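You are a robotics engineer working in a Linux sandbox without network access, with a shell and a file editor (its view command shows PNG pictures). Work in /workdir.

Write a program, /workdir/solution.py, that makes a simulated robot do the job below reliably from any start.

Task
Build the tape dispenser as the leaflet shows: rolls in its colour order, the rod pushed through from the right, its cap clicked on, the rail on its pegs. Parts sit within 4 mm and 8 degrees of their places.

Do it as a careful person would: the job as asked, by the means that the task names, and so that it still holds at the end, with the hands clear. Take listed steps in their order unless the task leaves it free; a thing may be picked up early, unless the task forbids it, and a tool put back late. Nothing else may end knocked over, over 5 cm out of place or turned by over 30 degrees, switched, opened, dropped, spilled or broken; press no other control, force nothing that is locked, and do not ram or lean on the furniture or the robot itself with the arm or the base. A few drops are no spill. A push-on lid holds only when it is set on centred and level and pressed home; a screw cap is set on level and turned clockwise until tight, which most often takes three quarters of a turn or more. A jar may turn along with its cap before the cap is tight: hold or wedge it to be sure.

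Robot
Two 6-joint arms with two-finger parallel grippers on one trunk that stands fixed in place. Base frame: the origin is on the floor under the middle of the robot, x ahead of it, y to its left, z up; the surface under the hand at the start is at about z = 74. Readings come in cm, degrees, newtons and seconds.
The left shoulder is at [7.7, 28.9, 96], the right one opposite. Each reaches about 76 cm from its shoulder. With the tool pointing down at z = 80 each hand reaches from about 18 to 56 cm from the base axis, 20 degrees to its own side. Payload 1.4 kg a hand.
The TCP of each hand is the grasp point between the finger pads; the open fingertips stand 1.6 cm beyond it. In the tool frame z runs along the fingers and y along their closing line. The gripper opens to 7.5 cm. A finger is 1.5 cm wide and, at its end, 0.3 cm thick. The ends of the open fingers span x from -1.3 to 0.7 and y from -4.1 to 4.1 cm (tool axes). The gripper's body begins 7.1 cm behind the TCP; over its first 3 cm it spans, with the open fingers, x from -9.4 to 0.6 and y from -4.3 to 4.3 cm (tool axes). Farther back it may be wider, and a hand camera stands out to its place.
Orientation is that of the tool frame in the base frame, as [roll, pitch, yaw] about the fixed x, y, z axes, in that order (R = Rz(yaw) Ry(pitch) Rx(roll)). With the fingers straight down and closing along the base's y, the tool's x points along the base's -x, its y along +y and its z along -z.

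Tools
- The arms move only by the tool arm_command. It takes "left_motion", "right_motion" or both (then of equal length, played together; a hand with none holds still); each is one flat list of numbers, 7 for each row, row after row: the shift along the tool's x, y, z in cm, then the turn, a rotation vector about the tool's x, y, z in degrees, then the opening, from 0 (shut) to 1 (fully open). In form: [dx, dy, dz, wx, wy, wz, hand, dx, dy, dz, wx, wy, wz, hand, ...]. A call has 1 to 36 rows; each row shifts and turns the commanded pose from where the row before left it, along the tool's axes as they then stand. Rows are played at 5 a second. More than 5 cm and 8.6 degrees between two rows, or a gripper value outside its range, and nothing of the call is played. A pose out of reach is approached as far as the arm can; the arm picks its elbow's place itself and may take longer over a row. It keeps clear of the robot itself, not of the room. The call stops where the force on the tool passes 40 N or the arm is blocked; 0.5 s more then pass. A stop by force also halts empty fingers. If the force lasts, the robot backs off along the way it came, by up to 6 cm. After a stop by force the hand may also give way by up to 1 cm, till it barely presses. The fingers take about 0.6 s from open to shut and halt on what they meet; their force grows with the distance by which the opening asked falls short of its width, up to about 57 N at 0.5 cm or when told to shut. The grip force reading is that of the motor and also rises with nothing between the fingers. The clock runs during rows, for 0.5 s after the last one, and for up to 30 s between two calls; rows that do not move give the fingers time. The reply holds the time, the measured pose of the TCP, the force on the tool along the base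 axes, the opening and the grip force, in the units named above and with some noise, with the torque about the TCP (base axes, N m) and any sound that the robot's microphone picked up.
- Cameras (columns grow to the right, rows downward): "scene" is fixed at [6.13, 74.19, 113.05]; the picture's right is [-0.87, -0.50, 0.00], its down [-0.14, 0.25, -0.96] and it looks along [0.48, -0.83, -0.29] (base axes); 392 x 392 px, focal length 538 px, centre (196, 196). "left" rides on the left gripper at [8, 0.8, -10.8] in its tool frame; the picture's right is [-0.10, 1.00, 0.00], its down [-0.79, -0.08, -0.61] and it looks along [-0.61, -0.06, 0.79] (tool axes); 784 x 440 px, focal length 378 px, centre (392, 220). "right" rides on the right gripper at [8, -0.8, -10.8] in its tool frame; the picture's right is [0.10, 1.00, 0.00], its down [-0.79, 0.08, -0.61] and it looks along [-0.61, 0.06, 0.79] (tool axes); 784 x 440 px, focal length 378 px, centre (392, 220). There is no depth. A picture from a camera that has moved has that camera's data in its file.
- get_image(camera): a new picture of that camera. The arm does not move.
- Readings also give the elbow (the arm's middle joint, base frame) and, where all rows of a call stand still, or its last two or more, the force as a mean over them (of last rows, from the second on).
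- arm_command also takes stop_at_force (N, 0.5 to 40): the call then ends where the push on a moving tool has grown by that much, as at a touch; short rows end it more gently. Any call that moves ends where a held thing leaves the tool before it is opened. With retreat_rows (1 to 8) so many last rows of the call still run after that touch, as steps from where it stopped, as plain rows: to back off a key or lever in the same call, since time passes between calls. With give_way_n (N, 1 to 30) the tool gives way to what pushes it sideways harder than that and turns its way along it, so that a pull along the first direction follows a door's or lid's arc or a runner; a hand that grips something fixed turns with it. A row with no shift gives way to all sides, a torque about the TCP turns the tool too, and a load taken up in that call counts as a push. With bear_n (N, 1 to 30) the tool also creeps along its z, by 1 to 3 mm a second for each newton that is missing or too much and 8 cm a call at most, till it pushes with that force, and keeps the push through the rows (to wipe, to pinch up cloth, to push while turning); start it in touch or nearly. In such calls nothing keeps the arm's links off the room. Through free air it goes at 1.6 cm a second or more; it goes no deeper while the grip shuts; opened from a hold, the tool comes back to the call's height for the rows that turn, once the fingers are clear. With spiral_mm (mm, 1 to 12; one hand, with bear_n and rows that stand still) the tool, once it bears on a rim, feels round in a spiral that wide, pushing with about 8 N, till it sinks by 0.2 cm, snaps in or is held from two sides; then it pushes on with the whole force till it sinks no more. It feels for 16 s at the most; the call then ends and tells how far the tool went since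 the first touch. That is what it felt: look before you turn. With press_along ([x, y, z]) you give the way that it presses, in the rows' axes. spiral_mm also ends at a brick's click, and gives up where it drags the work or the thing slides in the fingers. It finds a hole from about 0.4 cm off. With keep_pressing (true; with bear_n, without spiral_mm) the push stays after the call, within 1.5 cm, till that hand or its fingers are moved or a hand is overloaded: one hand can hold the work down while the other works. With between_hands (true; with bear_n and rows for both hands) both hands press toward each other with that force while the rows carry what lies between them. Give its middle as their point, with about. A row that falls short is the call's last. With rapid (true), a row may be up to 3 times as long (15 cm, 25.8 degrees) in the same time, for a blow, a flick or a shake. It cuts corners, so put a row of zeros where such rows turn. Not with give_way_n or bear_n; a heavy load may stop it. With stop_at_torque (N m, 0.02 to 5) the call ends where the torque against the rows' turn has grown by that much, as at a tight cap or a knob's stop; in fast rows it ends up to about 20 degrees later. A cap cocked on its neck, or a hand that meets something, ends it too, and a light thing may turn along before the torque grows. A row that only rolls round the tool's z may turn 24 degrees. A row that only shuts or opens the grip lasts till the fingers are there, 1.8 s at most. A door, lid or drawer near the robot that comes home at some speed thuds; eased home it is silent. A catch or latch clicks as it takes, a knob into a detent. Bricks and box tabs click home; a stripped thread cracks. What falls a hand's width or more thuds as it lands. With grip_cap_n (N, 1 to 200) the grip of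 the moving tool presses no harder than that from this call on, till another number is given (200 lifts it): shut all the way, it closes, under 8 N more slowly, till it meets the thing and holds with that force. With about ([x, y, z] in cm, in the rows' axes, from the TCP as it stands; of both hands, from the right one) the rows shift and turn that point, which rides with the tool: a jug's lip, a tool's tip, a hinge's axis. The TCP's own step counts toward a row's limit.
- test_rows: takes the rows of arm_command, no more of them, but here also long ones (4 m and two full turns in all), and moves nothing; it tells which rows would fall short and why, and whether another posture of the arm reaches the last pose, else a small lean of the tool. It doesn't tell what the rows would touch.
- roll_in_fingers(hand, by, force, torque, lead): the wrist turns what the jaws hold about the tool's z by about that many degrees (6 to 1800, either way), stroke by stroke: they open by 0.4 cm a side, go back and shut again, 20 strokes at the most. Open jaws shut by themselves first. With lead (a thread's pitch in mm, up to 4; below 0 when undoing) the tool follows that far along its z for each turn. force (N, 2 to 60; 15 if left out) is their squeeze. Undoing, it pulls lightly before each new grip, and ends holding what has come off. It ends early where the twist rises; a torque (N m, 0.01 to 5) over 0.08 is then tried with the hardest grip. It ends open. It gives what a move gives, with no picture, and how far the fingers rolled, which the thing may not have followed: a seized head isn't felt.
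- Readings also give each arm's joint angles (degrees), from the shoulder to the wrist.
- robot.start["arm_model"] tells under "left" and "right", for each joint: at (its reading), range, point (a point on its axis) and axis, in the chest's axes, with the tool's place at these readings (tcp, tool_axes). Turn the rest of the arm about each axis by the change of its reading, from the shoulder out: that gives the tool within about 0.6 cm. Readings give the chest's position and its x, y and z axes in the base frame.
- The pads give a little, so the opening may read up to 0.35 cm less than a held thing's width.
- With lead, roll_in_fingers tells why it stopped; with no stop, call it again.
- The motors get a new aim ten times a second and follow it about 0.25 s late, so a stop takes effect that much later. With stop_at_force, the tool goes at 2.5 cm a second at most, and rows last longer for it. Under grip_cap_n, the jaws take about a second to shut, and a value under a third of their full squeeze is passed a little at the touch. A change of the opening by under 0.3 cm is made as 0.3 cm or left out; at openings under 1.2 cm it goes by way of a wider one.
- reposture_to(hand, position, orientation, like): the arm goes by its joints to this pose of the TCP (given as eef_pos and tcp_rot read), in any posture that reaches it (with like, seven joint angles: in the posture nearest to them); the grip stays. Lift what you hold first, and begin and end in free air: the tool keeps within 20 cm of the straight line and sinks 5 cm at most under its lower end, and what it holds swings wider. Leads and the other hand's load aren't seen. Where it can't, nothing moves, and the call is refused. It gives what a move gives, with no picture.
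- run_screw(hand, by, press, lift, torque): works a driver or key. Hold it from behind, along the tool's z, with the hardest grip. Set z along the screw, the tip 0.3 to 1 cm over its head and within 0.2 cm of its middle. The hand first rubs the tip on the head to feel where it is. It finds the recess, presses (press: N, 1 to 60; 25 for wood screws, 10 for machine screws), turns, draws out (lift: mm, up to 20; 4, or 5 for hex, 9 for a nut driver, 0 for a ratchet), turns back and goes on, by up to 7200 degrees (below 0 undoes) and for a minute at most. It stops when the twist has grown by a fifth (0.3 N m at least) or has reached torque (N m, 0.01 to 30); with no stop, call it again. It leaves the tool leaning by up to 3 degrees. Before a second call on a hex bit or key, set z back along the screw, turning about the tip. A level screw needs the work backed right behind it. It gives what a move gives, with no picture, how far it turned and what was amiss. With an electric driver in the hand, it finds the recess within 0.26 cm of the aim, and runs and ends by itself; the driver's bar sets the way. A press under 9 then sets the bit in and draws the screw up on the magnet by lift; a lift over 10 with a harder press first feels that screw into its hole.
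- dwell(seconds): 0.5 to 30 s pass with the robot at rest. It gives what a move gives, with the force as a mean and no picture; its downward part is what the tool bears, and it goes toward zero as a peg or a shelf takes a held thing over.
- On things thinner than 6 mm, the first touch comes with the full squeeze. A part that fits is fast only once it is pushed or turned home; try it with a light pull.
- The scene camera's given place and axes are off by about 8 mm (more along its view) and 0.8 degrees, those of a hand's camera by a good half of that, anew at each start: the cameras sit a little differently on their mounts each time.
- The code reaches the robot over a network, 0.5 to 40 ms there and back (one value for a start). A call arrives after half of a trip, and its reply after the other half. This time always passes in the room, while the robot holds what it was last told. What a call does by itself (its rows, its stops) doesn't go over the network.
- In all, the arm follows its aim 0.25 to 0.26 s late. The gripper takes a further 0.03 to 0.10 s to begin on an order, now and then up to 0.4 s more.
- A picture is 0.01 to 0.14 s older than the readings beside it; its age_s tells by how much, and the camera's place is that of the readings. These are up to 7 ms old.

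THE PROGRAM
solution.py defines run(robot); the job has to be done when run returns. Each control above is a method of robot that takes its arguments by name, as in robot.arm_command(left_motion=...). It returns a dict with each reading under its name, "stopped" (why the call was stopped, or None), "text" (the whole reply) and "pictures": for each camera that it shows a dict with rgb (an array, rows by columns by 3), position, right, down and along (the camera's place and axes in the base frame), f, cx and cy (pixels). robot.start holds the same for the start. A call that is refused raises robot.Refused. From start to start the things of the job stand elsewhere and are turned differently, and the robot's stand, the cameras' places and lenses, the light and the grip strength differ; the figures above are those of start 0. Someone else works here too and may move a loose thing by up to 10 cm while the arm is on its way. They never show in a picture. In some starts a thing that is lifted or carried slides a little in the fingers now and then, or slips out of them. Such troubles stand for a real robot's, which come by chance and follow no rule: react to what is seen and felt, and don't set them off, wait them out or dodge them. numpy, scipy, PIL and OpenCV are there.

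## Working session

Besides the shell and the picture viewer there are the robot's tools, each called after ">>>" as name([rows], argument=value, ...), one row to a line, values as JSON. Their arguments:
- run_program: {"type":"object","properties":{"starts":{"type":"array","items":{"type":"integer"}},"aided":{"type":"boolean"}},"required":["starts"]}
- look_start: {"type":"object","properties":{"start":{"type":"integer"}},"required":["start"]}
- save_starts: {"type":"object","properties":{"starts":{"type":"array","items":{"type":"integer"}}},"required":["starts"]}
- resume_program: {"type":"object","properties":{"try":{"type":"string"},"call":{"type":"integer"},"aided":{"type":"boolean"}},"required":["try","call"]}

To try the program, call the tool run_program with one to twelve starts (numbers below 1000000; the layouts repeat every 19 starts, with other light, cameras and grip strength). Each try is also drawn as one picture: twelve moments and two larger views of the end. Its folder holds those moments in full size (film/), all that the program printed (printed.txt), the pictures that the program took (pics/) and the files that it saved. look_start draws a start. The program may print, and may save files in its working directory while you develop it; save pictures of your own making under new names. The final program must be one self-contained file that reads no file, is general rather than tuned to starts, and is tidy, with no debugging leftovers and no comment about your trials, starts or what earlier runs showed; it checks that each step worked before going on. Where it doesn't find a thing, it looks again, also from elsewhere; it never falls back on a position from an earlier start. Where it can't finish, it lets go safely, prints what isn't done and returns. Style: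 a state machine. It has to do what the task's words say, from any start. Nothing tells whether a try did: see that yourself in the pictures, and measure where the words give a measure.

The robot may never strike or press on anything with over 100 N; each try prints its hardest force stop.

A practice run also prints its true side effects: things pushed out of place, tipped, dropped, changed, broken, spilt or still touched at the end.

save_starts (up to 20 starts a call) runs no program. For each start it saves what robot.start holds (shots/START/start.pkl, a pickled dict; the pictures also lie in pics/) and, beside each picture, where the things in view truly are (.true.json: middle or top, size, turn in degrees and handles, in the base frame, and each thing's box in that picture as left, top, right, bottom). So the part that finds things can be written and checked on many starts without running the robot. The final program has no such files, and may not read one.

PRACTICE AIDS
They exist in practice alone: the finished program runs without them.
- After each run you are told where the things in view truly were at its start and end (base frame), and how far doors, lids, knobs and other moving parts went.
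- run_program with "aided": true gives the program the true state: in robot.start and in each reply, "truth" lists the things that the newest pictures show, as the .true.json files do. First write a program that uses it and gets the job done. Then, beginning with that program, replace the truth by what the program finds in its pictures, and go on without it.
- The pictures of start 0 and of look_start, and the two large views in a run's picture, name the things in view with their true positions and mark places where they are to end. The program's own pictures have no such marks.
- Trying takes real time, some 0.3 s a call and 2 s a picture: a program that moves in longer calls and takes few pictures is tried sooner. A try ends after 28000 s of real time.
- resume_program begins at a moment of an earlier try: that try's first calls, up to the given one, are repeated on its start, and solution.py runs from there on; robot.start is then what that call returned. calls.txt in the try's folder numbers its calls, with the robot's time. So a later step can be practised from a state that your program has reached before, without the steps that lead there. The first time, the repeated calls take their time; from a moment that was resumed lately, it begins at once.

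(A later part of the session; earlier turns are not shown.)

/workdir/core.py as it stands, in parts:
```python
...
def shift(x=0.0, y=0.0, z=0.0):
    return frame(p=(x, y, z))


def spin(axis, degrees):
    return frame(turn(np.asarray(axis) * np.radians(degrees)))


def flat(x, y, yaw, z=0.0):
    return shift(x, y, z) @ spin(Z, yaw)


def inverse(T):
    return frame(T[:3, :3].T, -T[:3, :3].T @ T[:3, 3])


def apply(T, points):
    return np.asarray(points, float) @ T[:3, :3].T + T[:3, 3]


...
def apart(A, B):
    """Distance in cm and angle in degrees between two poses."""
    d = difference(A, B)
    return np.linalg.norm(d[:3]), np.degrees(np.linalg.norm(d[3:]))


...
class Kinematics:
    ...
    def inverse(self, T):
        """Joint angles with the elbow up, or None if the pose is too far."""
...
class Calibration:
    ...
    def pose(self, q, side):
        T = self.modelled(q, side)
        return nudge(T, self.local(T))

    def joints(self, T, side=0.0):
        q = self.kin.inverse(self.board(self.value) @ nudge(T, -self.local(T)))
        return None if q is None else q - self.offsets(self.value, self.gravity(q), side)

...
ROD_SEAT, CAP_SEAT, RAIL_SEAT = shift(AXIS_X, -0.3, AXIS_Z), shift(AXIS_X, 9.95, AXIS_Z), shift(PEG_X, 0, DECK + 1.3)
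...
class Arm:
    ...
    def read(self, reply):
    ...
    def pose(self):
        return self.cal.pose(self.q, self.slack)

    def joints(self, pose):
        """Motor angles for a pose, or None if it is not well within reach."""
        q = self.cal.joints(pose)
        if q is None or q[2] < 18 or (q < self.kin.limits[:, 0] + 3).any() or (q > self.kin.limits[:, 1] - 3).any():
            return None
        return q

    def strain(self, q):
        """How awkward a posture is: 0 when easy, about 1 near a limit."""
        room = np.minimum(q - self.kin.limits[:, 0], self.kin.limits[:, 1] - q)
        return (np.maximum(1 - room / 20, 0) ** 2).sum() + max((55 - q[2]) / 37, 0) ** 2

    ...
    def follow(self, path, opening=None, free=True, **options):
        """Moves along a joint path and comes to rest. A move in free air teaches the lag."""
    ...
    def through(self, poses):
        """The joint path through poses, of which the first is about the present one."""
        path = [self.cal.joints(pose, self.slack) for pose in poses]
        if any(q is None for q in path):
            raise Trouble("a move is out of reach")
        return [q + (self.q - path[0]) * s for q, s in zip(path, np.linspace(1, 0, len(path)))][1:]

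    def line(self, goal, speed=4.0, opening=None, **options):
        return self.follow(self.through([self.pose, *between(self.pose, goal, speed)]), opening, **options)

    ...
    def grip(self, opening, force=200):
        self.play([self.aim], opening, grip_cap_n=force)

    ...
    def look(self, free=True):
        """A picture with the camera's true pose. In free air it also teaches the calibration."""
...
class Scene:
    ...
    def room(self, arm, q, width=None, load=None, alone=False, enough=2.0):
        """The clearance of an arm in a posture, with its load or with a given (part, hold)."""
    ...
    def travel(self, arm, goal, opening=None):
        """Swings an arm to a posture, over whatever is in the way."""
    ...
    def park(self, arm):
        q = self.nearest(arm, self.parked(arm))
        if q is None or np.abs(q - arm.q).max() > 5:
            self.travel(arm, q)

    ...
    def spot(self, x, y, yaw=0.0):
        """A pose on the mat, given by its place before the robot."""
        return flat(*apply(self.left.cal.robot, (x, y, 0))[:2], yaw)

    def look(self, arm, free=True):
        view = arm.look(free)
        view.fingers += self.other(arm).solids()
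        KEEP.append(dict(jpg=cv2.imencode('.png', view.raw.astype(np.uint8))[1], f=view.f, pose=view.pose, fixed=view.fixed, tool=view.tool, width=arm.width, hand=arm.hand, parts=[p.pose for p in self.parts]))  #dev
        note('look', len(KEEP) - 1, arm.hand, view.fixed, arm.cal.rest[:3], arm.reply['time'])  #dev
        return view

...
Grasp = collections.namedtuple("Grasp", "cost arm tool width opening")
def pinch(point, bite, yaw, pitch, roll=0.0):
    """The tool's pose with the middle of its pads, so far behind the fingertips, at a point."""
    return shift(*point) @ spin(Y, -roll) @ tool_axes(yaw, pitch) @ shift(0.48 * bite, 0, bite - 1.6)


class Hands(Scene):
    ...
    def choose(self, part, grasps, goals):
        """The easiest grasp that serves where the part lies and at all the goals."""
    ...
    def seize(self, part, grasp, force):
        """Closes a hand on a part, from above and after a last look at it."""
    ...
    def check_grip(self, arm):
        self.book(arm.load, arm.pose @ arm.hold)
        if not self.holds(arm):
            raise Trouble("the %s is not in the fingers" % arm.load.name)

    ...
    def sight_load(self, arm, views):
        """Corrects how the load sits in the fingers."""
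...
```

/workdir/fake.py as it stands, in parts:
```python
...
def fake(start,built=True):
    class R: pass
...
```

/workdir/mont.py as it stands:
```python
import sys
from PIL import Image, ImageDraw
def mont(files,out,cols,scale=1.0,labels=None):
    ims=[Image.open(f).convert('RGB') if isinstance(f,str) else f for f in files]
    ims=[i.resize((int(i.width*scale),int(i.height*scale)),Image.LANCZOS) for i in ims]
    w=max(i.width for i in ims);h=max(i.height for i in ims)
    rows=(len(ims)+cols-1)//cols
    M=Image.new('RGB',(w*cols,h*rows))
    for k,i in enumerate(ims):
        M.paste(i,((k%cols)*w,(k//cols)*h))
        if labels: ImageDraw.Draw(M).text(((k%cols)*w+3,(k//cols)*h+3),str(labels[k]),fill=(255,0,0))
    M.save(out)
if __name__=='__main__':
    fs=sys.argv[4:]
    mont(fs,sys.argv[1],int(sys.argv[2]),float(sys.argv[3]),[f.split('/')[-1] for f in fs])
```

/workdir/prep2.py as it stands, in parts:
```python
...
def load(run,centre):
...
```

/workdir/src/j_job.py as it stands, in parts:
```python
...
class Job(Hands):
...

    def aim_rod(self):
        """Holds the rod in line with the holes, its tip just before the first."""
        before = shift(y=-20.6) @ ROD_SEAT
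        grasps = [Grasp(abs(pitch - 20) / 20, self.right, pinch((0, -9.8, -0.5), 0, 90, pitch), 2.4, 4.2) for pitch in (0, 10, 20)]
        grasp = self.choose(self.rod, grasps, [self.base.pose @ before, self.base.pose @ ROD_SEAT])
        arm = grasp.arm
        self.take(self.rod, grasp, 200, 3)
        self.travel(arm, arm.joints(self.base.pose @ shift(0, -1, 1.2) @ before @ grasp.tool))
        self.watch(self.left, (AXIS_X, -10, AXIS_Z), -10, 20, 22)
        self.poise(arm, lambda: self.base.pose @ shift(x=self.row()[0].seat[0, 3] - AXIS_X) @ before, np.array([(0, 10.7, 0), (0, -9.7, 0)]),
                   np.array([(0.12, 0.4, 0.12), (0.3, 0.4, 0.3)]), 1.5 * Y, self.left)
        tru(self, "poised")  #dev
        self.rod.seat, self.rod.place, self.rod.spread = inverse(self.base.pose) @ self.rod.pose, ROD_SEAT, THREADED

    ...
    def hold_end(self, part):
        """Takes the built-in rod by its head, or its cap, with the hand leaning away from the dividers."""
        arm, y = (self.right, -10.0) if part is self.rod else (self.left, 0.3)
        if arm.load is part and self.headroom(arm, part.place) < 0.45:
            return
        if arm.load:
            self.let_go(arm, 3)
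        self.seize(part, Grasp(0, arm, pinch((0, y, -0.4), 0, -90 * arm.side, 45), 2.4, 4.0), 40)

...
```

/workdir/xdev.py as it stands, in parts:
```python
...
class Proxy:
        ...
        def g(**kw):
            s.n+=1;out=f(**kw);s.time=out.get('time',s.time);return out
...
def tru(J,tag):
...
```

```bash
cd /workdir && cat src/i_hands.py xdev.py xstop.py build.py; cat fl.sh lg.sh
```

```text
# ---------------------------------------------------------------- handling parts

Grasp = collections.namedtuple("Grasp", "cost arm tool width opening")


def pinch(point, bite, yaw, pitch, roll=0.0):
    """The tool's pose with the middle of its pads, so far behind the fingertips, at a point."""
    return shift(*point) @ spin(Y, -roll) @ tool_axes(yaw, pitch) @ shift(0.48 * bite, 0, bite - 1.6)


class Hands(Scene):
    """Taking, carrying and setting down."""

    def effort(self, grasp, pose):
        q = grasp.arm.joints(pose @ grasp.tool)
        high = grasp.arm.joints(shift(z=4) @ pose @ grasp.tool)
        return np.inf if q is None or high is None else grasp.arm.strain(q) + grasp.arm.strain(high)

    def fits_round(self, grasp, pose):
        """Whether the open hand has room round a part that lies at this pose."""
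        q = grasp.arm.joints(pose @ grasp.tool)
        return self.room(grasp.arm, q, grasp.opening, alone=True, enough=0.5) > 0.08

    def choose(self, part, grasps, goals):
        """The easiest grasp that serves where the part lies and at all the goals."""
        for arm in self.arms:
            if arm.load is part:
                return arm.grasp
        later = [grasp.cost + sum(self.effort(grasp, goal) for goal in goals) for grasp in grasps]
        options = [(cost + self.effort(grasp, part.pose @ twin), grasp, part.pose @ twin)
                   for cost, grasp in zip(later, grasps) if cost < np.inf for twin in part.twins]
        for cost, grasp, pose in sorted(options, key=lambda option: option[0]):
            if cost < np.inf and self.fits_round(grasp, pose):
                part.pose = pose
                note("chose", part.name, grasp.arm.hand, cost, grasp.cost)  #dev
                return grasp
        raise Trouble("no hand can take the %s as it lies" % part.name)

    def relocate(self, part, views):
        """Corrects the pose of a part that is about where it was thought to be."""
        if part.seat is not None:
            self.track_base(views)
        fit = self.fit(part, part.pose, part.spread, views)
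        note("relocate", part.name, difference(part.pose, fit.pose) * [1, 1, 1, 57, 57, 57], fit.support, fit.count)  #dev
        if fit.support < 0.5:
            raise Trouble("the %s is not where it was" % part.name)
        if part is self.base:
            self.set_base(fit.pose)
        self.book(part, fit.pose)

    def track_base(self, views):
        """Follows the base and the lean of its dividers, as far as these pictures show them."""
        fits = [self.fit(self.base, self.base.pose, (0.15, 0.15, 0, 0, 0, 0.7), views)]
        if fits[0].support < 0.75:
            fits = [max(fits[0], self.fit(self.base, self.base.pose, self.base.spread, views), key=lambda fit: fit.support)]
        note("track", difference(self.base.pose, fits[0].pose)[[0, 1, 5]] * [1, 1, 57], fits[0].support, fits[0].count)  #dev
        if fits[0].count > 25 and fits[0].support > 0.6:
            self.set_base(fits[0].pose)
        for part in self.dividers:
            if part.seat is not None:
                fits.append(self.fit(part, self.base.pose @ part.place, LEAN, views, HINGE))
                if fits[-1].count > 25 and fits[-1].support > 0.6:
                    self.book(part, fits[-1].pose)
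        LOG[-1] += " " + " ".join("%.1f/%.2f" % (np.degrees(rotvec(f.pose[:3, :3])[0]), f.support) for f in fits[1:])  #dev
        if sum(fit.count * (fit.support - 0.5) for fit in fits) < 0:
            raise Trouble("the base is not where it was")

    def seize(self, part, grasp, force):
        """Closes a hand on a part, from above and after a last look at it."""
        arm = grasp.arm
        rise = shift(z=highest(part.shape.at(part.pose)) + 1.5 - lowest(finger_solids(part.pose @ grasp.tool, 0)))
        for _ in range(3):
            self.travel(arm, arm.joints(rise @ part.pose @ grasp.tool), grasp.opening)
            self.relocate(part, [self.look(arm)])
            if apart(arm.pose, rise @ part.pose @ grasp.tool)[0] < 2:
                break
        return self.close_on(part, grasp, part.pose @ grasp.tool, rise, force)

    def close_on(self, part, grasp, tool, rise, force):
        arm = grasp.arm
        arm.arrive(rise @ tool)
        arm.line(tool, free=False)
        note("at grasp", difference(tool, arm.pose) * [1, 1, 1, 57, 57, 57])  #dev
        if apart(tool, arm.pose)[0] > 0.5:
            arm.line(rise @ tool)
            raise Trouble("the fingers did not get round the %s" % part.name)
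        miss = difference(np.eye(4), inverse(tool) @ arm.pose) * [1, 0, 1, 0, 1, 0]
        arm.grip(0, force)
        arm.load, arm.hold, arm.grasp = part, inverse(grasp.tool @ nudge(np.eye(4), miss)), grasp
        note("gripped", arm.width, arm.squeeze, difference(tool, arm.pose) * [1, 1, 1, 57, 57, 57])  #dev
        self.check_grip(arm)
        arm.lag.doubt(0.5)
        return tool

    def take(self, part, grasp, force, lift):
        arm = grasp.arm
        if arm.load is part:
            return
        if not self.other(arm).load:
            self.park(self.other(arm))
        tool = self.seize(part, grasp, force)
        arm.reach(shift(z=lift) @ tool, 0.5)
        note("lifted", arm.width, difference(shift(z=lift) @ tool, arm.pose) * [1, 1, 1, 57, 57, 57], arm.reply[arm.hand + "_wrist_force"])  #dev
        self.check_grip(arm)

    def holds(self, arm):
        return -0.55 < arm.width - arm.grasp.width < 0.35

    def check_grip(self, arm):
        self.book(arm.load, arm.pose @ arm.hold)
        if not self.holds(arm):
            raise Trouble("the %s is not in the fingers" % arm.load.name)

    def let_go(self, arm, rise, opening=None):
        """Opens the fingers a little and draws the hand up."""
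        self.book(arm.load, arm.pose @ arm.hold)
        arm.play([arm.q + arm.lag.at(0)])
        arm.grip(opening or arm.grasp.opening)
        arm.lag.doubt(0.5)
        arm.load = None
        arm.line(shift(z=rise) @ arm.pose)

    def sight_load(self, arm, views):
        """Corrects how the load sits in the fingers."""
        axes = arm.hold[:3, :3].T ** 2
        spread = np.r_[axes @ (0.35, 0.12, 0.35), axes @ (2, 5, 2)]
        fit = self.fit(arm.load, arm.pose @ arm.hold, spread, views, inverse(arm.hold)[:3, 3])
        note("hold", difference(arm.pose @ arm.hold, fit.pose) * [1, 1, 1, 57, 57, 57], fit.support, fit.count, fit.error)  #dev
        if fit.support < 0.5:
            raise Trouble("the %s does not show in the fingers" % arm.load.name)
        arm.hold, arm.load.pose = inverse(arm.pose) @ fit.pose, fit.pose

    def poise(self, arm, goal, points, tolerance, way=-1.5 * Z, watcher=None):
        """Brings the load by eye to a pose, asked for anew after each look, until these points of it are right."""
        def miss():
            return np.abs((apply(inverse(goal()) @ arm.pose @ arm.hold, points) - points) / tolerance).max()

        for attempt in range(6):
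            self.check_grip(arm)
            views = [self.look(arm)] + ([self.look(watcher)] if watcher else [])
            self.sight_load(arm, views)
            self.track_base(views)
            note("poise", (apply(inverse(goal()) @ arm.pose @ arm.hold, points) - points).ravel())  #dev
            if attempt and miss() < 1 + 0.15 * attempt:
                return
            for _ in range(4):
                arm.arrive(goal() @ inverse(arm.hold), way)
                note("  trim", miss(), 0)  #dev
                if miss() < 0.9:
                    break
        raise Trouble("the %s cannot be held steady over its place" % arm.load.name)

    def guide(self, arm, seats, speed):
        """Leads the load through poses on the base."""
        poses = [arm.pose] + [self.base.pose @ seat @ inverse(arm.hold) for seat in seats]
        stopped = arm.follow(arm.through(poses[:1] + [T for a, b in zip(poses, poses[1:]) for T in between(a, b, speed)]), free=False)
        miss = difference(self.base.pose @ seats[-1], arm.pose @ arm.hold)
        note("guided", miss * [1, 1, 1, 57, 57, 57], stopped)  #dev
        return miss[:3]

    def check_seat(self, part, seat, views, spread, pivot=(0, 0, 0)):
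        """Looks whether a part sits in its place on the base, and books it as built in."""
        self.track_base(views)
        fit = self.fit(part, self.base.pose @ seat, spread, views, pivot)
        far, angle = apart(self.base.pose @ seat, fit.pose)
        note("seated", part.name, difference(self.base.pose @ seat, fit.pose) * [1, 1, 1, 57, 57, 57], fit.support, fit.count)  #dev
        if fit.support < 0.5 or far > 0.45 or angle > 8:
            part.seat = None
            raise Trouble("the %s does not sit in its place" % part.name)
        part.pose, part.seat, part.place = fit.pose, inverse(self.base.pose) @ fit.pose, seat

    def carriage(self, part, grasp, goal):
        """The lowest clear way of a part to a goal on the mat, as a list of its poses."""
        arm, way = grasp.arm, goal[:3, 3] - part.pose[:3, 3]
        short = wrap(yaw_of(goal @ inverse(part.pose)))
        for height, angle in itertools.product((2.2, 3.2, 4.8, 6.4, 9.2), (short, short - np.copysign(360, short))):
            steps = np.r_[0, eased(int(max(np.linalg.norm(way) / 1.2, abs(angle) / 4)) + 3)]
            poses = [nudge(part.pose, np.r_[s * way + height * Z, np.radians(s * angle) * Z]) for s in steps]
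            path = [arm.joints(pose @ grasp.tool) for pose in poses]
            if all(q is not None for q in path) and np.abs(np.diff(path, axis=0)).max() < 15 and all(
                    self.room(arm, q, grasp.width, (part, inverse(grasp.tool)), True, 1.4) > 1.3 for q in path[::2]):
                return poses
        return None

    def free_spots(self, part, xs, ys, yaws, gap):
        rest = part.rests[0][0]
        poses = [self.spot(x, y, yaw) @ rest for x, y, yaw in itertools.product(xs, ys, yaws)]
        others = self.bodies([part]) + [(LEAFLET, np.eye(4))]
        return [pose for pose in poses if (np.abs(apply(pose, part.shape.points)[:, :2]) < BOARD + 0.5).all()
                and clearance(part.shape.at(pose)[:1], others, gap) >= gap]

    def convey(self, part, grasps, goals, force):
        """Carries a part to the cheapest (cost, pose) goal, or to a stop from where another grasp gets there."""
        def efforts(pose):
            return np.array([grasp.cost / 2 + self.effort(grasp, pose) for grasp in grasps])

        def stops():
            onward = np.min([cost for cost, _ in ends], axis=0)
            for pose in self.free_spots(part, range(28, 46, 3), range(-10, 20, 4), range(0, 360, 30), 1.2):
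                there = efforts(pose)
                yield there + (there + onward).min() + 0.03 * apart(pose, goals[0][1])[0], pose

        here, ends = efforts(part.pose), [(cost + efforts(pose), pose) for cost, pose in goals]
        for targets in (ends, stops()):
            options = [(cost, grasp, pose) for costs, pose in targets for cost, grasp in zip(here + costs, grasps) if cost < np.inf]
            for cost, grasp, goal in sorted(options, key=lambda option: option[0])[:25]:
                poses = self.fits_round(grasp, part.pose) and self.carriage(part, grasp, goal)
                if poses:
                    note("convey", part.name, grasp.arm.hand, cost, grasp.cost, grasp.width, goal[:3, 3], yaw_of(goal), poses[0][2, 3])  #dev
                    return self.carry(part, grasp, poses, goal, force)
        raise Trouble("there is no way to carry the %s" % part.name)

    def carry(self, part, grasp, poses, goal, force):
        arm, unloaded = grasp.arm, grasp.arm.lag.at(0)
        self.take(part, grasp, force, poses[0][2, 3] - part.pose[2, 3])
        arm.follow(arm.through([pose @ grasp.tool for pose in poses]))
        self.check_grip(arm)
        arm.reach(poses[-1] @ grasp.tool, 0.4)
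        arm.line(goal @ grasp.tool, free=False)
        arm.lag.bias = unloaded
        note("down", difference(goal @ grasp.tool, arm.pose) * [1, 1, 1, 57, 57, 57])  #dev
        self.let_go(arm, 4)
        part.pose = goal
        self.relocate(part, [self.look(arm)])


import pickle,traceback,glob,copy
class Proxy:
    def __init__(s,robot): s.r=robot;s.n=0;s.start=robot.start;s.Refused=robot.Refused;s.time=robot.start['time']
    def __getattr__(s,k):
        f=getattr(s.r,k)
        def g(**kw):
            s.n+=1;out=f(**kw);s.time=out.get('time',s.time);return out
        return g
CK=[]
def tru(J,tag):
    a=getattr(J,'right',J);R=a.robot
    if 'truth' not in a.reply: return
    t=R.get_image(camera='left')['truth']+R.get_image(camera='right')['truth']
    get=lambda n:sorted({tuple(x['centre']):x for x in t if x['name']==n}.values(),key=lambda x:x['centre'][1])
    if not get('dispenser base'): return
    b=get('dispenser base')[0];B=inverse(flat(*b['centre'][:2],wrap(b['yaw']+90,180),74.88))
    rel=lambda x,ref:'(%.1f %.1f %.1f/%s)'%(*(apply(B,x['centre'])-ref),x.get('tilt'))
    out=[rel(d,(AXIS_X,SLOTS[np.abs(SLOTS-apply(B,d['centre'])[1]).argmin()],AXIS_Z)) for d in get('divider')]
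    for n,S in(('dispenser rod',ROD_SEAT),('end cap',CAP_SEAT),('front rail',RAIL_SEAT)):
        out+=[n.split()[-1]+rel(x,S[:3,3]) for x in get(n) if np.abs(apply(B,x['centre'])-S[:3,3])[[0,2]].max()<4]
    out+=['rolls']+['%.1f'%min(apply(B,d['centre'])[1]-CRADLES,key=abs) for d in get('washi tape')]
    note('TRUE',tag,b['centre'][:2],b['yaw'],*out)
def checkpoint(J,state):
    P=J.left.robot
    arms=[dict(cal={k:getattr(a.cal,k) for k in('value','cov','anchor','rest')},lag=dict(a.lag.__dict__),f={k:getattr(a,k) for k in('q','slack','mount','aim','opening','hold','width')},load=a.load and J.parts.index(a.load),grasp=a.grasp and a.grasp._replace(arm=None)._asdict()) for a in J.arms]
    job={k:v for k,v in J.__dict__.items() if isinstance(v,(int,float,bool,str,tuple,type(None),collections.Counter)) and k!='arms'}
    CK.append(copy.deepcopy(dict(n=P.n,time=P.time,state=state,arms=arms,job=job,parts=[(p.pose,p.spread,p.seat,p.place) for p in J.parts],racks=[(s.points,T) for s,T in J.racks],start={k:v for k,v in J.start.items() if k not in('pictures','truth')})))
    note('==',state,'call',P.n,'t',P.time)
def restore(P):
    now=P.start
    import base64
    c=pickle.loads(base64.b64decode(CKPT))
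    assert abs(c['time']-now['time'])<3,(c['time'],now['time'])
    P.start=c['start'];P.n=c['n'];J=Job(P);J.__dict__.update(c['job']);J.lookouts=[]
    for a,d in zip(J.arms,c['arms']):
        a.cal.__dict__.update(d['cal']);a.lag.__dict__.update(d['lag']);a.__dict__.update(d['f']);a.read(now)
        a.load=None if d['load'] is None else J.parts[d['load']];a.grasp=d['grasp'] and Grasp(**d['grasp'])._replace(arm=a)
    for p,d in zip(J.parts,c['parts']): p.pose,p.spread,p.seat,p.place=(*d,None)[:4]
    for p in J.dividers:
        if p.seat is not None: p.place=shift(AXIS_X,SLOTS[np.abs(SLOTS-p.seat[1,3]).argmin()],AXIS_Z)
    J.racks=[(Solid(p),T) for p,T in c['racks']]
    return J,c['state']
def run(robot):
    P=Proxy(robot)
    try:
        J,state=restore(P) if robot.start['time']>0.5 else (Job(P),'get_bearings')
        if 'experiment' in globals(): experiment(J,state)
        else: J.run(state if hasattr(J,state) else J.next_state())
        checkpoint(J,'end')
    except Exception: print(traceback.format_exc()[-500:])
    open('log.txt','w').write('\n'.join(LOG))
    for n,o in(('keep',KEEP),('trace',TRACE),('ck',CK)): pickle.dump(o,open(n+'.pkl','wb'))
def experiment(J,state):
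    state=state if hasattr(J,state) else J.next_state()
    try:
        while state and state!=globals().get('STOP'):
            checkpoint(J,state)
            state=getattr(J,state)() or J.next_state()
    except Trouble as t: note('TROUBLE',state,t);print(state,t)
"""build.py [extra.py ...] [RUN:CALL]   development build;   build.py final   the tidy one"""
import glob,sys,pickle,base64,re
parts=sorted(glob.glob('/workdir/src/[a-y]_*.py'))
def source(): return ''.join(open(p).read() for p in parts)
if __name__=='__main__':
    s=source()
    open('/workdir/core.py','w').write(s)
    if 'final' in sys.argv:
        s=''.join(l for l in s.splitlines(True) if not l.rstrip().endswith('#dev'))
        open('/workdir/solution.py','w').write(re.sub(r'\n{4,}','\n\n\n',s).rstrip()+'\n');sys.exit()
    extra=''.join('\n\n'+open(f).read() for f in sys.argv[1:] if f.endswith('.py'))
    for a in sys.argv[1:]:
        if ':' in a:
            run,n=a.split(':');C=pickle.load(open(glob.glob('/workdir/runs/%s*'%run)[0]+'/ck.pkl','rb'))
            c=[c for c in C if c['n']==int(n)][-1];print(c['state'],c['time'])
            extra+='\nCKPT=%r\n'%base64.b64encode(pickle.dumps(c))
    open('/workdir/solution.py','w').write(s.rstrip()+'\n'+extra)
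#!/bin/bash
# log with the press steps run together: force/balance@depth/backed
./lg.sh $1 400 | sed -E 's/cap\([^)]*\) rail\([^)]*\)//' | awk '/^ vice/{printf "%s/%s@%s/%s ",$2,$3,$4,$5;v=1;next} {if(v)print "";v=0;print}' | cut -c1-${2:-260}
#!/bin/bash
# compact log: trims joined on one line
grep -v '^found' /workdir/runs/$1*/log.txt | awk '/^  trim/{printf "t(%s) ",$2;next}{print}' | sed -E 's/  */ /g;s/\[ /[/g;s/(^|[^0-9])0\.([0-9])/\1.\2/g' | cut -c1-${2:-210}
```

```bash
cd /workdir && cat x10.py; cat fake.py; ls runs | tail -30; ./fl.sh 042 | tail -40
```

```text
import re
def experiment(J,state):
    L,R=J.left,J.right
    def rows(arm,qs):
        out=[];T0=arm.kin.forward(arm.aim)
        for q in qs:
            T1=arm.kin.forward(q);st=inverse(T0)@T1;T0=T1
            out+=[*st[:3,3],*np.degrees(rotvec(st[:3,:3])),arm.opening/OPEN]
        return [float(x) for x in out]
    B=J.base.pose
    for lp,rp,rr in ((10,20,0),(30,20,0),(30,20,15),(30,20,25),(20,20,25),(10,20,30),(40,20,15),(30,28,0),(30,28,15),(20,28,20),(-10,20,-25),(10,45,0)):
        res=[]
        for k in (5,2):
            lt=B@shift(AXIS_X,SLOTS[k],AXIS_Z)@pinch((0,0,2.45),0,0,lp)
            rt=B@shift(y=SLOTS[k]+3.42+1.9-10.4)@ROD_SEAT@spin(Y,rr)@pinch((0,-9.8,-0.5),0,90,rp)
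            W=Weight(L,lt,(0,0,4),B[:3,:3]@unit(np.array([0,-0.3,-1])));P=Push(R,rt,(0,0,1.1),B[:3,1])
            ql,qr=[],[]
            for F in range(0,36):
                W.force,P.force=F+4,F
                q=W.posture(0);ql.append(q+W.force*W.give(q));q=P.posture(0.3);qr.append(q+F*P.give(q))
            t=J.robot.test_rows(left_motion=rows(L,ql),right_motion=rows(R,qr))['text']
            m=re.search(r'row (\d+): ([^;]*)',t)
            res+=[(m.group(1)+' '+m.group(2)[-14:]) if m else 'ok','%.2f %.2f'%(L.strain(ql[0]),R.strain(qr[0]))]
        q=R.joints(B@shift(y=-20.6)@ROD_SEAT@spin(Y,rr)@pinch((0,-9.8,-0.5),0,90,rp))
        note(lp,rp,rr,*res,'before',None if q is None else R.strain(q))
from dbg import *
import glob,core
core.checkpoint=lambda *a:None
def truth(start):
    T={}
    for f in glob.glob('/workdir/shots/%d/pics/*.true.json'%start):
        for t in json.load(open(f))['things']: T[t['name'],tuple(t['centre'])]=t
    return list(T.values())
def fake(start,built=True):
    class R: pass
    R.start=pickle.load(open('/workdir/shots/%d/start.pkl'%start,'rb'))
    J=Job(R);T=truth(start);get=lambda n:[t for t in T if t['name']==n]
    b=get('blue project board')[0];B=flat(*b['centre'][:2],b['yaw']+90,74.8)
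    for a in J.arms: a.cal.value[:18]=0;a.cal.value[18:22]=[*B[:3,3],b['yaw']+90];a.width=0;a.q=a.joints(J.parked(a))
    P=lambda t,z,yaw=None:flat(*apply(inverse(B),t['centre'])[:2],0 if yaw is None else yaw-b['yaw'],z)
    t=get('dispenser base')[0];J.base.pose=P(t,0,t['yaw'])
    for i,p in enumerate(J.dividers): p.pose=flat(8,18.5+4*i,0,3.7)
    for i,p in enumerate(J.rolls): p.pose=flat(-5.55,-16-5.6*i,0,2.4)
    J.rod.pose=flat(12.4,-26.7,0,1.4);J.cap.pose=flat(-5,22.5,0,1.4)
    t=get('front rail');J.rail.pose=P(t[0],1.3,t[0]['yaw']) if t else flat(-10,0,0,1.3)
    for p in J.parts:
        p.spread=p.rests[0][2]
        if p.rack: x,y,z=p.rack;J.racks.append((Solid(box((-x,x),(-y,y),(0,z))),flat(*p.pose[:2,3],0)))
    J.order=ROLL_COLOURS
    if built:
        sites=[J.spot(x,y) for x in range(28,40) for y in range(-4,8)]
        for p,y in zip(J.dividers,SLOTS): p.seat=shift(AXIS_X,y,AXIS_Z)
        for p,y in zip(J.rolls,CRADLES): p.seat=shift(AXIS_X,y,5.0)
        J.set_base(min(sites,key=J.site_cost));J.based=True
    return J
018_start11
019_start11
020_start11
021_start11
022_start11
023_start11
024_start11
025_start11
026_start11
027_start11
028_start11
029_start11
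030_start11
031_start11
032_start11
033_start11
034_start11
035_start11
036_start0
036_start17
036_start2
036_start7
037_start0
038_start0
039_start0
040_start0
041_start0
042_start0
043_start0
044_start0
look 4 left True [-0. -.04 -.02] 516.80
hold [.02 .01 -.02 -.06 0. -.1 ] .92 255 [.02 .03 .03 .17 0. .14]
track [-.01 0. .1 ] .94 35 -.8/.93 5.1/.77 5.1/.99 4.9/.59 5.2/.71 5.0/.91
poise [.18 -.1 .1 .04 -.1 .06]
t(.52) look 5 right True [-.05 -.02 -.03] 529.10
look 6 left True [-0. -.07 -.02] 516.80
hold [0. -.01 -0. -.04 -0. -.06] .93 255 [.02 .03 .03 .17 0. .14]
track [-.01 -0. .08] .94 34 -.6/.93 5.2/.76 5.1/.99 4.9/.61 5.2/.70 5.0/.91
poise [.02 -.01 -.07 .01 -.01 -.03]
TRUE poised [31.7, .5] -90.00 (-.0 -.2 .0/5) (-.0 -.3 .0/5) (-.0 -.3 .0/5) (-.0 -.3 .0/5) (-.1 -.3 .0/5) (-.2 .0 .0/1) rod(.3 -20.6 -.1/90)  rolls -.3 -.3 -.3 -.3 .2
== push_rod call 271 t 529.10
look 7 left True [-.07 .01 -.04] 531.20
track [0. -0. -.29] .89 44 -1.9/1.00 5.0/.77 5.0/.89 5.0/.67 5.2/.72 5.0/.98
at grasp [.22 .02 -.14 .28 .03 .19]
gripped .40 57.10 [.31 .06 -.3 .2 -.35 .27]
TRUE steady [31.7, .5] -90.00 (.1 .2 .0/0) (-.0 .0 .0/1) (-.0 -.3 .0/5) (-.0 -.3 .0/5) (-.1 -.3 .0/5) (-.2 .0 .0/1) rod(.2 -20.5 -.2/90)  rolls .0 -.2 -.2 -.3 .2
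.0/4.0@-19.96/.00 .0/4.0@-19.37/.00 .0/4.0@-18.66/.00 .0/4.0@-18.57/.00 1.3/4.0@-18.58/.00 2.7/4.0@-18.56/.00 4.1/4.0@-18.56/.00 5.5/4.0@-18.57/.00 7.0/4.0@-18.56/.00 8.3/4.0@-18.53/.00 9.7/4.0@-18.53/.00 11.1/4.0@-18.51/.00 12.5/4.0@-18.35/.00 13.5/4.0@-17.95
pressed 15 steps 14.5 N short -.19 False
TRUE end [31.7, .5] -90.00 (.1 .2 .0/0) (-.0 .0 .0/0) (-.0 -.2 .0/5) (-.0 -.2 .0/5) (-.1 -.2 .0/5) (-.2 .0 .0/0) rod(.1 -17.1 -.1/90)  rolls .0 -.2 -.2 -.2 .3
9.7/2.7@-17.04/.00 4.8/1.3@-17.02/.00 .0/.0@-17.11/.00 
TRUE relaxed [31.7, .5] -90.00 (.1 .2 .0/0) (-.0 .0 .0/0) (-.0 -.2 .0/5) (-.0 -.2 .0/5) (-.1 -.2 .0/5) (-.2 .0 .0/0) rod(.1 -17.1 -.1/90)  rolls .0 -.2 -.2 -.2 .3
rod at [-.02 -17.11 -.08 -.3 -.04 -.19]
== push_rod call 301 t 557.90
.0/4.0@-17.03/.00 6.3/4.0@-17.01/.00 9.3/4.0@-16.99/.00 11.5/4.0@-16.76/.00 12.3/4.0@-16.42/.00 12.9/4.0@-16.08/.00 13.5/4.0@-15.61/.00 
STOP stopped in row 3 (left hand): the arm was blocked (arm near the other arm); the commanded pose is now the measured one time: 566.8
left_eef_pos: [32.98, -8.01, 83.86]
left_tcp_rot: [-179.9, 9.8, 179.9]
left_wrist_force: [1.3, -.3, 1.9]
left_ft_torque: [.04, .07, .0]
left_gripper_width: .4
left_grip_force: 57.1
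le
13.8/4.0@-15.83/.00 
pressed 7 steps .0 N short 1.69 False
TRUE end [31.7, .5] -90.00 (-.0 .1 .0/0) (-.0 .0 .0/0) (-.0 -.2 .0/5) (-.0 -.2 .0/5) (-.1 -.2 .0/5) (-.1 .0 .0/0) rod(.1 -15.5 .0/90)  rolls .1 -.2 -.2 -.2 .3
.0/.0@-15.52/.00 
TRUE relaxed [31.7, .5] -90.00 (.1 .1 .0/0) (-.0 .0 .0/0) (-.0 -.2 .0/5) (-.0 -.2 .0/5) (-.1 -.2 .0/5) (-.1 .0 .0/0) rod(.1 -15.5 -.1/89)  rolls .1 -.2 -.2 -.2 .3
rod at [.01 -15.52 -.19 -.21 -.08 .11]
TROUBLE push_rod the rod does not go through a hole
== end call 314 t 568.00
```

```bash
cd /workdir && grep -n "look.*right" runs/035*/log.txt | tail -8; python3 - <<'E'
import json,glob,collections,numpy as np
from dbg import *
rows=[]
for s in range(19):
    T={}
    for f in glob.glob('/workdir/shots/%d/pics/*.true.json'%s):
        for t in json.load(open(f))['things']: T[t['name'],tuple(t['centre'])]=t
    b=[t for t in T.values() if t['name']=='blue project board'][0]
    B=inverse(flat(*b['centre'][:2],b['yaw']+90,74.8))
    o=[(t['name'][:14],apply(B,t['centre']).round(0).tolist(),t.get('size')) for t in T.values() if abs(apply(B,t['centre'])[1])>41 and apply(B,t['centre'])[1]<0]
    print(s,b['centre'][:2],round(b['yaw']+90,1),o)
E
```

```text
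93:look 5 right True [-0.   -0.06  0.01] 609.60
128:look 11 right True [-0.04 -0.03  0.03] 643.00
158:look 14 right True [-0.04 -0.09  0.03] 674.00
170:look 17 right True [-0.03  0.   -0.02] 705.70
178:look 19 right True [-0.03  0.02 -0.03] 705.70
187:look 21 right True [-0.03  0.05 -0.04] 705.70
193:look 23 right True [-0.04  0.05 -0.04] 705.70
201:look 25 right True [-0.02  0.06 -0.04] 705.70
0 [41.2, -4.8] 1.0 []
1 [31.8, -3.4] -1.0 []
2 [32.0, 13.6] 0.0 []
3 [33.4, -2.5] 0.0 []
4 [41.7, 8.4] 0.0 []
5 [41.7, -5.5] 1.0 []
6 [33.0, 8.2] 0.0 []
7 [32.7, -4.5] 0.0 []
8 [32.3, 0.1] 2.0 []
9 [38.2, 0.3] 1.0 []
10 [36.1, 1.3] 0.0 []
11 [33.3, 4.5] 0.0 []
12 [32.4, -0.5] 0.0 []
13 [30.6, 10.3] 0.0 []
14 [32.6, -8.4] 0.0 []
15 [32.2, 13.1] 0.0 []
16 [31.9, 10.2] 1.0 []
17 [38.1, -9.6] 1.0 []
18 [32.7, -9.3] -1.0 []
```

```bash
cd /workdir && cat src/d_fit.py; ./lg.sh 036_start2 | tail -12
```

```text
# ---------------------------------------------------------------- fitting outlines

def along_path(points, spacing):
    """Evenly spaced points of a polyline, with its direction at each."""
    points = np.asarray(points, float)
    steps = np.diff(points, axis=0)
    lengths = np.maximum(np.linalg.norm(steps, axis=1), 1e-9)
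    ends = np.cumsum(lengths)
    count = max(int(ends[-1] / spacing), 1)
    at = (np.arange(count) + 0.5) * ends[-1] / count
    i = np.searchsorted(ends, at)
    directions = steps[i] / lengths[i, None]
    return points[i + 1] - directions * (ends[i] - at)[:, None], directions


def closed(points):
    return np.vstack([points, points[:1]])


class Shape:
    """A rigid part: convex bodies, and borders of its faces that show as edges.

    A border is a polyline and its face's normal; the face lies to the left of it. The colour
    is one for all, or one for each outlined body.
    """

    def __init__(self, colour, bodies, outlined=(), borders=(), spacing=0.3):
        self.colours, self.spacing = (colour,) if isinstance(colour, str) else colour, spacing
        self.solids = [Solid(points) for points in bodies]
        self.outlined = [self.solids[i] for i in outlined]
        self.points = np.vstack([solid.points for solid in self.solids])
        self.borders = np.zeros((0, 4, 3))
        for path, normal in borders:
            points, directions = along_path(path, spacing)
            normals = np.tile(np.asarray(normal, float), (len(points), 1))
            self.borders = np.vstack([self.borders, np.stack([points, directions, np.cross(normals, directions), normals], 1)])

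    def at(self, pose):
        return [(solid, pose) for solid in self.solids]

    def edges(self, view, pose, others):
        """Visible edge points in the part's frame, their outward picture normals, and their body (-1 on borders)."""
        eye = apply(inverse(pose), view.pose[:3, 3])
        sight = eye - self.borders[:, 0]
        facing = (sight * self.borders[:, 3]).sum(1) > 0.15 * np.linalg.norm(sight, axis=1)
        rows = [self.borders[facing, :3]]
        for solid in self.outlined:
            hull = cv2.convexHull(view.project(apply(pose, solid.points)).astype(np.float32), returnPoints=False).ravel()
            points, directions = along_path(closed(solid.points[hull]), self.spacing)
            rows.append(np.stack([points, directions, solid.centre - points], 1))
        points, directions, inward = np.vstack(rows).transpose(1, 0, 2)
        body = np.repeat(np.arange(len(rows)) - 1, [len(row) for row in rows])
        uv, ahead, within = (view.project(apply(pose, points + 0.01 * d)) for d in (0, directions, inward))
        normals = (ahead - uv)[:, ::-1] * [1, -1]
        normals /= np.maximum(np.linalg.norm(normals, axis=1, keepdims=True), 1e-9)
        normals *= -np.sign(((within - uv) * normals).sum(1, keepdims=True))
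        keep = view.inside(uv, 6) & (apply(inverse(view.pose) @ pose, points)[:, 2] > 2)
        if "steel" in self.colours:   # its underside mirrors the mat
            keep &= (body != self.colours.index("steel")) | (points * (1, 0, 1) @ pose[2, :3] > -0.2)
        if keep.any():
            world = apply(pose, points[keep])
            keep[keep] = ~view.hidden(world, others) & ~view.hidden(world, self.at(pose), -0.03, fingers=False)
        return points[keep], normals[keep], body[keep]


def edge_candidates(view, colours, uv, normals, body, reach):
    """Offsets along the normals at which the picture has an edge of that material, and their scores."""
    t = np.arange(-reach - 4, reach + 5)
    line = uv[:, None] + t[:, None] * normals[:, None]
    beside = 1.2 * normals[:, None, ::-1] * [1, -1]
    rgb = sum(sample(view.rgb, line + k * beside) for k in (-1, 0, 1)) / 3
    material = np.choose(body.clip(0, len(colours) - 1)[:, None], [sample(view.map(c), line) for c in colours])
    material = np.maximum(material, 0.25 * sample(view.map("glare"), line))

    def moved(values, *offsets):
        return sum(values[:, 4 + k:len(t) - 4 + k] for k in offsets) / len(offsets)

    slope = np.zeros(rgb.shape[:2])
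    slope[:, 1:-1] = np.linalg.norm(rgb[:, 2:] - rgb[:, :-2], axis=2)
    before, here, after = (moved(slope, k) for k in (-1, 0, 1))
    step = np.linalg.norm(moved(rgb, 2, 3) - moved(rgb, -2, -3), axis=2)
    contrast = np.minimum(2 * here, step) / (moved(rgb, 0).mean(2) + 40)
    score = contrast ** 2 / (contrast ** 2 + 0.2 ** 2) * (0.15 + 0.85 * moved(material, -3, -4))
    score *= 1 - 0.5 * (body >= 0)[:, None] * moved(material, 3, 4)
    score *= (here >= before) & (here > after) & view.inside(line[:, 4:-4], 5)
    return t[4:-4] + 0.5 * (after - before) / np.maximum(2 * here - before - after, 1e-6).clip(np.abs(after - before)), score


class Fit:
    """The pose at which a shape's edges match the pictures best, near an expected pose.

    The spread holds the expected error along (cm) and about (degrees) the shape's own axes through the pivot.
    """

    def __init__(self, shape, expected, spread, views, others=(), pivot=(0, 0, 0)):
        self.shape, self.views, self.others, self.pivot = shape, views, others, np.array(pivot, float)
        self.scale = np.r_[spread[:3], np.radians(spread[3:])]
        self.pose, self.state = expected, np.zeros(6)
        self.support, self.count, self.error = 0.0, 0, np.asarray(spread, float)
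        if self.measure(None):
            self.guess()
            self.refine((3, 2))
        if self.measure(6):
            self.refine((2, 1.3, 1))
        if self.measure(4):
            self.refine((1, 0.8, 0.8))
            self.judge()

    def measure(self, reach):
        found = []
        for view in self.views:
            points, normals, body = self.shape.edges(view, self.pose, self.others)
            if len(points):
                T = inverse(view.pose) @ self.pose
                local = apply(T, points)
                pull = np.c_[normals, -(normals * local[:, :2]).sum(1) / local[:, 2]] * view.f / local[:, 2:] @ T[:3, :3]
                J = np.c_[pull, np.cross(points - self.pivot, pull)] * self.scale
                found.append((view, view.project(apply(self.pose, points)), normals, body, J))
        if sum(len(f[1]) for f in found) < 8:
            return False
        self.J, self.step = np.vstack([f[4] for f in found]), np.zeros(6)
        self.reach = reach or int(np.clip(2.5 * np.percentile(np.linalg.norm(self.J, axis=1), 80), 6, 45))
        candidates = [edge_candidates(f[0], self.shape.colours, *f[1:4], self.reach) for f in found]
        self.offsets, self.scores = (np.vstack(c) for c in zip(*candidates))
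        return True

    def guess(self):
        """Random search over the whole spread, narrowing round the best matches."""
        random, few = np.random.default_rng(0), slice(None, None, 1 + len(self.J) // 250)
        J, scores, rows = self.J[few], self.scores[few], np.arange(len(self.J[few]))
        best, width = np.zeros((1, 6)), 1.2
        for blur in (self.reach / 7, self.reach / 12, self.reach / 20, 0):
            blur = max(blur, 1.2)
            shifts = np.arange(-int(2.5 * blur), int(2.5 * blur) + 1)
            padded = np.pad(scores, ((0, 0), (len(shifts), len(shifts))))
            profile = np.max([np.roll(padded, k, 1) * np.exp(-0.5 * (k / blur) ** 2) for k in shifts], axis=0)
            tried = np.vstack([best, best[random.integers(len(best), size=1500)] + width * random.normal(size=(1500, 6))])
            tried *= self.scale > 0
            columns = np.rint(tried @ J.T + self.reach + len(shifts)).astype(int).clip(0, profile.shape[1] - 1)
            merit = profile[rows, columns].mean(1) - 0.006 * (tried ** 2).sum(1)
            best, width = tried[np.argsort(-merit)[:12]], width / 2.5
        self.step = best[0]

    def matches(self, width):
        misses = self.offsets - (self.J @ self.step)[:, None]
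        value = self.scores * np.exp(-0.5 * (misses / width) ** 2)
        rows, best = np.arange(len(value)), value.argmax(1)
        return self.offsets[rows, best], value[rows, best]

    def refine(self, widths):
        for width in widths:
            targets, weights = self.matches(width)
            weighted = self.J.T * weights * 0.5
            self.information = weighted @ self.J + np.eye(6)
            self.step = np.linalg.solve(self.information, weighted @ targets - self.state)
        move = self.step * self.scale
        self.pose = self.pose @ frame(turn(move[3:]), move[:3] + self.pivot) @ shift(*-self.pivot)
        self.state = self.state + self.step

    def judge(self):
        self.count, self.support = len(self.J), float((self.matches(1.2)[1] > 0.2).mean())
        error = np.sqrt(np.diag(np.linalg.inv(self.information))) * self.scale
        self.error = np.r_[error[:3], np.degrees(error[3:])]


look 69 right True [-.01 .07 -0. ] 546.00
look 70 right True [.03 -.01 .01] 549.60
look 71 right True [0. -.03 -.08] 554.10
relocate base [0. -0. 0. 0. 0. 0.] .98 681
relocate pink roll [0. 0. -0. 0. 0. -.06] .99 211
relocate rod [0. 0. -0. -.03 0. -.03] .97 446
relocate cap [0. -0. 0. 0. 0. .09] .98 434
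relocate rail [0. 0. 0. 0. 0. -.01] .93 639
Counter()
== set_roll call 266 t 560.00
TROUBLE set_roll no hand can take the pink roll as it lies
== end call 266 t 560.00
```

```bash
cd /workdir && python3 - <<'E'
p='src/j_job.py';s=open(p).read()
a=s.index('    def aim_rod(self):');b=s.index('        self.travel(arm, arm.joints(self.base.pose @ shift(0, -1, 1.2) @ before')
s=s[:a]+'''    def end_grasp(self, part):
        """The grasp on the rod's head, or on its cap, in which the hand leans well away from the dividers."""
        arm, y = (self.right, -10.0) if part is self.rod else (self.left, 0.3)
        return Grasp(0, arm, pinch((0, y, -0.4), 0, -90 * arm.side, 45), 2.4, 4.0)

    def take_rod(self):
        """Lifts the rod's head alone, in a light grip, till the hand leans as far from the rod as threading needs."""
        grasps = [Grasp(abs(pitch - 20) / 20, self.right, pinch((0, -10.1, -0.5), 0, 90, pitch), 2.4, 4.2) for pitch in (0, 10, 20)]
        grasp = self.choose(self.rod, grasps, [])
        arm, lying, wanted = grasp.arm, self.rod.pose, self.end_grasp(self.rod)
        self.park(self.left)
        self.seize(self.rod, grasp, 4)
        swing = apart(grasp.tool, wanted.tool)[1] - 3
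        raised = [lying @ shift(y=10.7) @ spin(X, -s * swing) @ shift(y=-10.7) for s in np.linspace(0, 1, 12)]
        heads = np.array([apply(pose, (0, -10, 0)) for pose in raised])
        arm.follow(arm.through([shift(*head - heads[0]) @ arm.pose for head in heads]), free=False)
        arm.grip(0)
        arm.grasp, arm.hold = wanted, inverse(wanted.tool)
        self.check_grip(arm)
        tru(self, "swung")  #dev
        self.sight_load(arm, [self.look(arm)])
        arm.line(shift(z=3) @ arm.pose)

    def aim_rod(self):
        """Holds the rod in line with the holes, its tip just before the first."""
        arm, before = self.right, shift(y=-20.6) @ ROD_SEAT
        if arm.load is not self.rod:
            self.take_rod()
'''+s[b:].replace("@ before @ grasp.tool))\n        self.watch","@ before @ inverse(arm.hold)))\n        self.watch",1)
s=s.replace('''        arm, y = (self.right, -10.0) if part is self.rod else (self.left, 0.3)
        if arm.load is part and self.headroom''','''        grasp = self.end_grasp(part)
        arm = grasp.arm
        if arm.load is part and self.headroom''')
s=s.replace("self.seize(part, Grasp(0, arm, pinch((0, y, -0.4), 0, -90 * arm.side, 45), 2.4, 4.0), 40)","self.seize(part, grasp, 40)")
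open(p,'w').write(s)
E
cat > t45.py <<'E'
from fake import *
for s in range(19):
    J=fake(s);R=J.right;g=J.end_grasp(J.rod)
    out=[]
    for d in(-21.6,-20.6,-10,0):
        q=R.joints(J.base.pose@shift(y=d)@ROD_SEAT@g.tool)
        out.append(None if q is None else '%.2f/%.1f'%(R.strain(q),J.room(R,q,2.4,alone=True)))
    T=shift(z=8)@J.rod.pose@pinch((0,-10.1,-0.5),0,90,20);q=R.joints(T)
    print(s,J.base.pose[:2,3],out,None if q is None else '%.2f'%R.strain(q))
E
python3 build.py xdev.py && python3 t45.py; echo "STOP='set_cap'" > xs.py; python3 build.py xdev.py xstop.py xs.py 036_start0:250
```

```text
0 [-9.1   5.96] [None, None, '0.00/2.0', '0.00/1.1'] None
1 [0.12 4.4 ] [None, None, '0.00/2.0', '0.00/1.1'] 0.27
2 [  4.  -12.6] [None, '0.62/-0.3', '0.00/-0.3', '0.00/1.1'] 0.00
3 [-1.4  3.5] [None, None, '0.00/2.0', '0.00/1.1'] 0.20
4 [-13.7  -7.4] [None, None, '0.00/2.0', '0.00/1.1'] 0.03
5 [-9.59  6.67] [None, None, '0.00/1.8', '0.00/1.1'] None
6 [ 4.  -7.2] [None, '0.57/-0.3', '0.00/2.0', '0.00/1.1'] 0.00
7 [-1.7  5.5] [None, None, '0.00/2.0', '0.00/1.1'] 0.36
8 [-0.27  0.91] [None, None, '0.00/2.0', '0.00/1.1'] 0.11
9 [-6.19  0.81] [None, None, '0.00/2.0', '0.00/1.1'] 0.07
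10 [-4.1 -0.3] [None, None, '0.00/2.0', '0.00/1.1'] 0.02
11 [-0.3 -1.5] ['0.60/-0.3', '0.43/-0.3', '0.00/2.0', '0.00/1.1'] 0.00
12 [-0.4  1.5] [None, None, '0.00/2.0', '0.00/1.1'] 0.10
13 [ 4.4 -9.3] [None, '0.67/-0.3', '0.00/1.2', '0.00/1.1'] 0.00
14 [-2.6  8.4] [None, None, '0.00/2.0', '0.00/1.1'] None
15 [  3.8 -12.1] [None, '0.62/-0.3', '0.00/-0.3', '0.00/1.1'] 0.00
16 [ 3.94 -9.27] [None, '0.67/-0.3', '0.00/1.2', '0.00/1.1'] 0.00
17 [-5.95  8.71] [None, None, '0.00/1.8', '0.00/1.1'] 1.38
18 [-1.86  9.27] [None, None, '0.00/2.0', '0.00/1.1'] None
thread_rod 489.4
```

```bash
cd /workdir && cat > t45.py <<'E'
from fake import *
J=fake(11);R=J.right
print(R.kin.limits.T)
for x in (28,32,36,40):
  for y in (1,6):
    B=J.spot(x,y)
    for p in (20,30,35,40,45):
        out=[]
        for d in(-20.6,-13.7):
            q=R.cal.joints(B@shift(y=d)@ROD_SEAT@pinch((0,-10,-0.4),0,90,p))
            out.append(None if q is None else q.round(0))
        print(x,y,p,*out)
E
python3 t45.py
```

```text
[[-148.  -88.    2.  -88.    2. -118.]
 [ 173.  118.  175.   88.  178.  118.]]
28 1 20 [ -5.   6. 140.  36.  70. -95.] [ 12.   5. 140.  30.  70. -77.]
28 1 30 [ -13.    9.  137.   40.   61. -105.] [  4.   6. 141.  30.  60. -85.]
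28 1 35 [ -16.   12.  136.   43.   57. -110.] [  0.   7. 141.  31.  55. -90.]
28 1 40 [ -20.   15.  134.   46.   53. -115.] [ -3.   9. 141.  32.  50. -94.]
28 1 45 [ -23.   19.  132.   50.   49. -121.] [  -7.   12.  140.   34.   45. -100.]
28 6 20 [  7.   5. 141.  32.  70. -82.] [ 23.   7. 138.  27.  72. -66.]
28 6 30 [ -1.   6. 141.  33.  60. -91.] [ 16.   6. 141.  23.  61. -72.]
28 6 35 [ -4.   8. 140.  34.  55. -95.] [ 13.   6. 143.  22.  56. -75.]
28 6 40 [  -8.   11.  139.   36.   50. -100.] [  9.   7. 144.  22.  51. -78.]
28 6 45 [ -11.   14.  138.   39.   46. -106.] [  5.   9. 144.  21.  45. -82.]
32 1 20 [ -4.  13. 130.  38.  70. -94.] [ 10.  13. 131.  33.  70. -79.]
32 1 30 [ -11.   16.  128.   42.   61. -102.] [  4.  14. 132.  32.  60. -86.]
32 1 35 [ -14.   19.  127.   44.   56. -107.] [  0.  15. 132.  33.  55. -90.]
32 1 40 [ -17.   21.  125.   47.   52. -112.] [ -3.  17. 132.  34.  50. -94.]
32 1 45 [ -20.   25.  123.   51.   48. -117.] [ -6.  19. 131.  36.  45. -98.]
32 6 20 [  6.  13. 131.  34.  70. -83.] [ 20.  14. 129.  30.  71. -69.]
32 6 30 [ -0.  14. 131.  35.  60. -91.] [ 14.  14. 132.  27.  61. -74.]
32 6 35 [ -4.  15. 131.  36.  55. -94.] [ 11.  14. 133.  25.  56. -77.]
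32 6 40 [ -7.  18. 130.  38.  50. -99.] [  8.  15. 134.  25.  50. -80.]
32 6 45 [ -10.   20.  129.   40.   46. -104.] [  5.  16. 134.  25.  45. -83.]
36 1 20 [ -4.  21. 120.  41.  70. -94.] [  9.  20. 121.  36.  70. -81.]
36 1 30 [  -9.   23.  118.   44.   60. -101.] [  3.  21. 122.  36.  60. -86.]
36 1 35 [ -12.   25.  117.   46.   56. -105.] [  0.  22. 122.  36.  55. -90.]
36 1 40 [ -15.   28.  115.   49.   52. -109.] [ -2.  23. 121.  37.  50. -93.]
36 1 45 [ -17.   31.  113.   53.   48. -114.] [ -5.  25. 121.  39.  45. -97.]
36 6 20 [  5.  20. 121.  37.  70. -84.] [ 18.  22. 119.  33.  71. -71.]
36 6 30 [ -0.  21. 121.  38.  60. -90.] [ 12.  21. 122.  30.  61. -76.]
36 6 35 [ -3.  22. 121.  39.  55. -94.] [  9.  21. 123.  29.  56. -79.]
36 6 40 [ -6.  24. 120.  41.  50. -98.] [  7.  22. 124.  29.  50. -81.]
36 6 45 [  -9.   27.  119.   43.   46. -102.] [  4.  23. 124.  29.  45. -84.]
40 1 20 [ -3.  28. 109.  44.  70. -93.] [  8.  27. 110.  40.  70. -82.]
40 1 30 [  -8.   30.  107.   47.   60. -100.] [  3.  28. 111.  40.  60. -87.]
40 1 35 [ -11.   32.  106.   50.   56. -103.] [  0.  29. 111.  40.  55. -90.]
40 1 40 [ -13.   34.  104.   53.   51. -107.] [ -2.  30. 110.  41.  50. -93.]
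40 1 45 [ -15.   37.  102.   56.   47. -111.] [ -5.  32. 110.  43.  45. -96.]
40 6 20 [  5.  27. 110.  41.  70. -85.] [ 16.  29. 108.  38.  71. -73.]
40 6 30 [ -0.  28. 110.  42.  60. -90.] [ 11.  28. 111.  35.  61. -78.]
40 6 35 [ -3.  29. 110.  43.  55. -93.] [  8.  28. 112.  34.  55. -80.]
40 6 40 [ -5.  31. 109.  44.  50. -97.] [  6.  29. 112.  34.  50. -82.]
40 6 45 [  -8.   33.  108.   46.   45. -101.] [  4.  30. 113.  33.  45. -85.]
```

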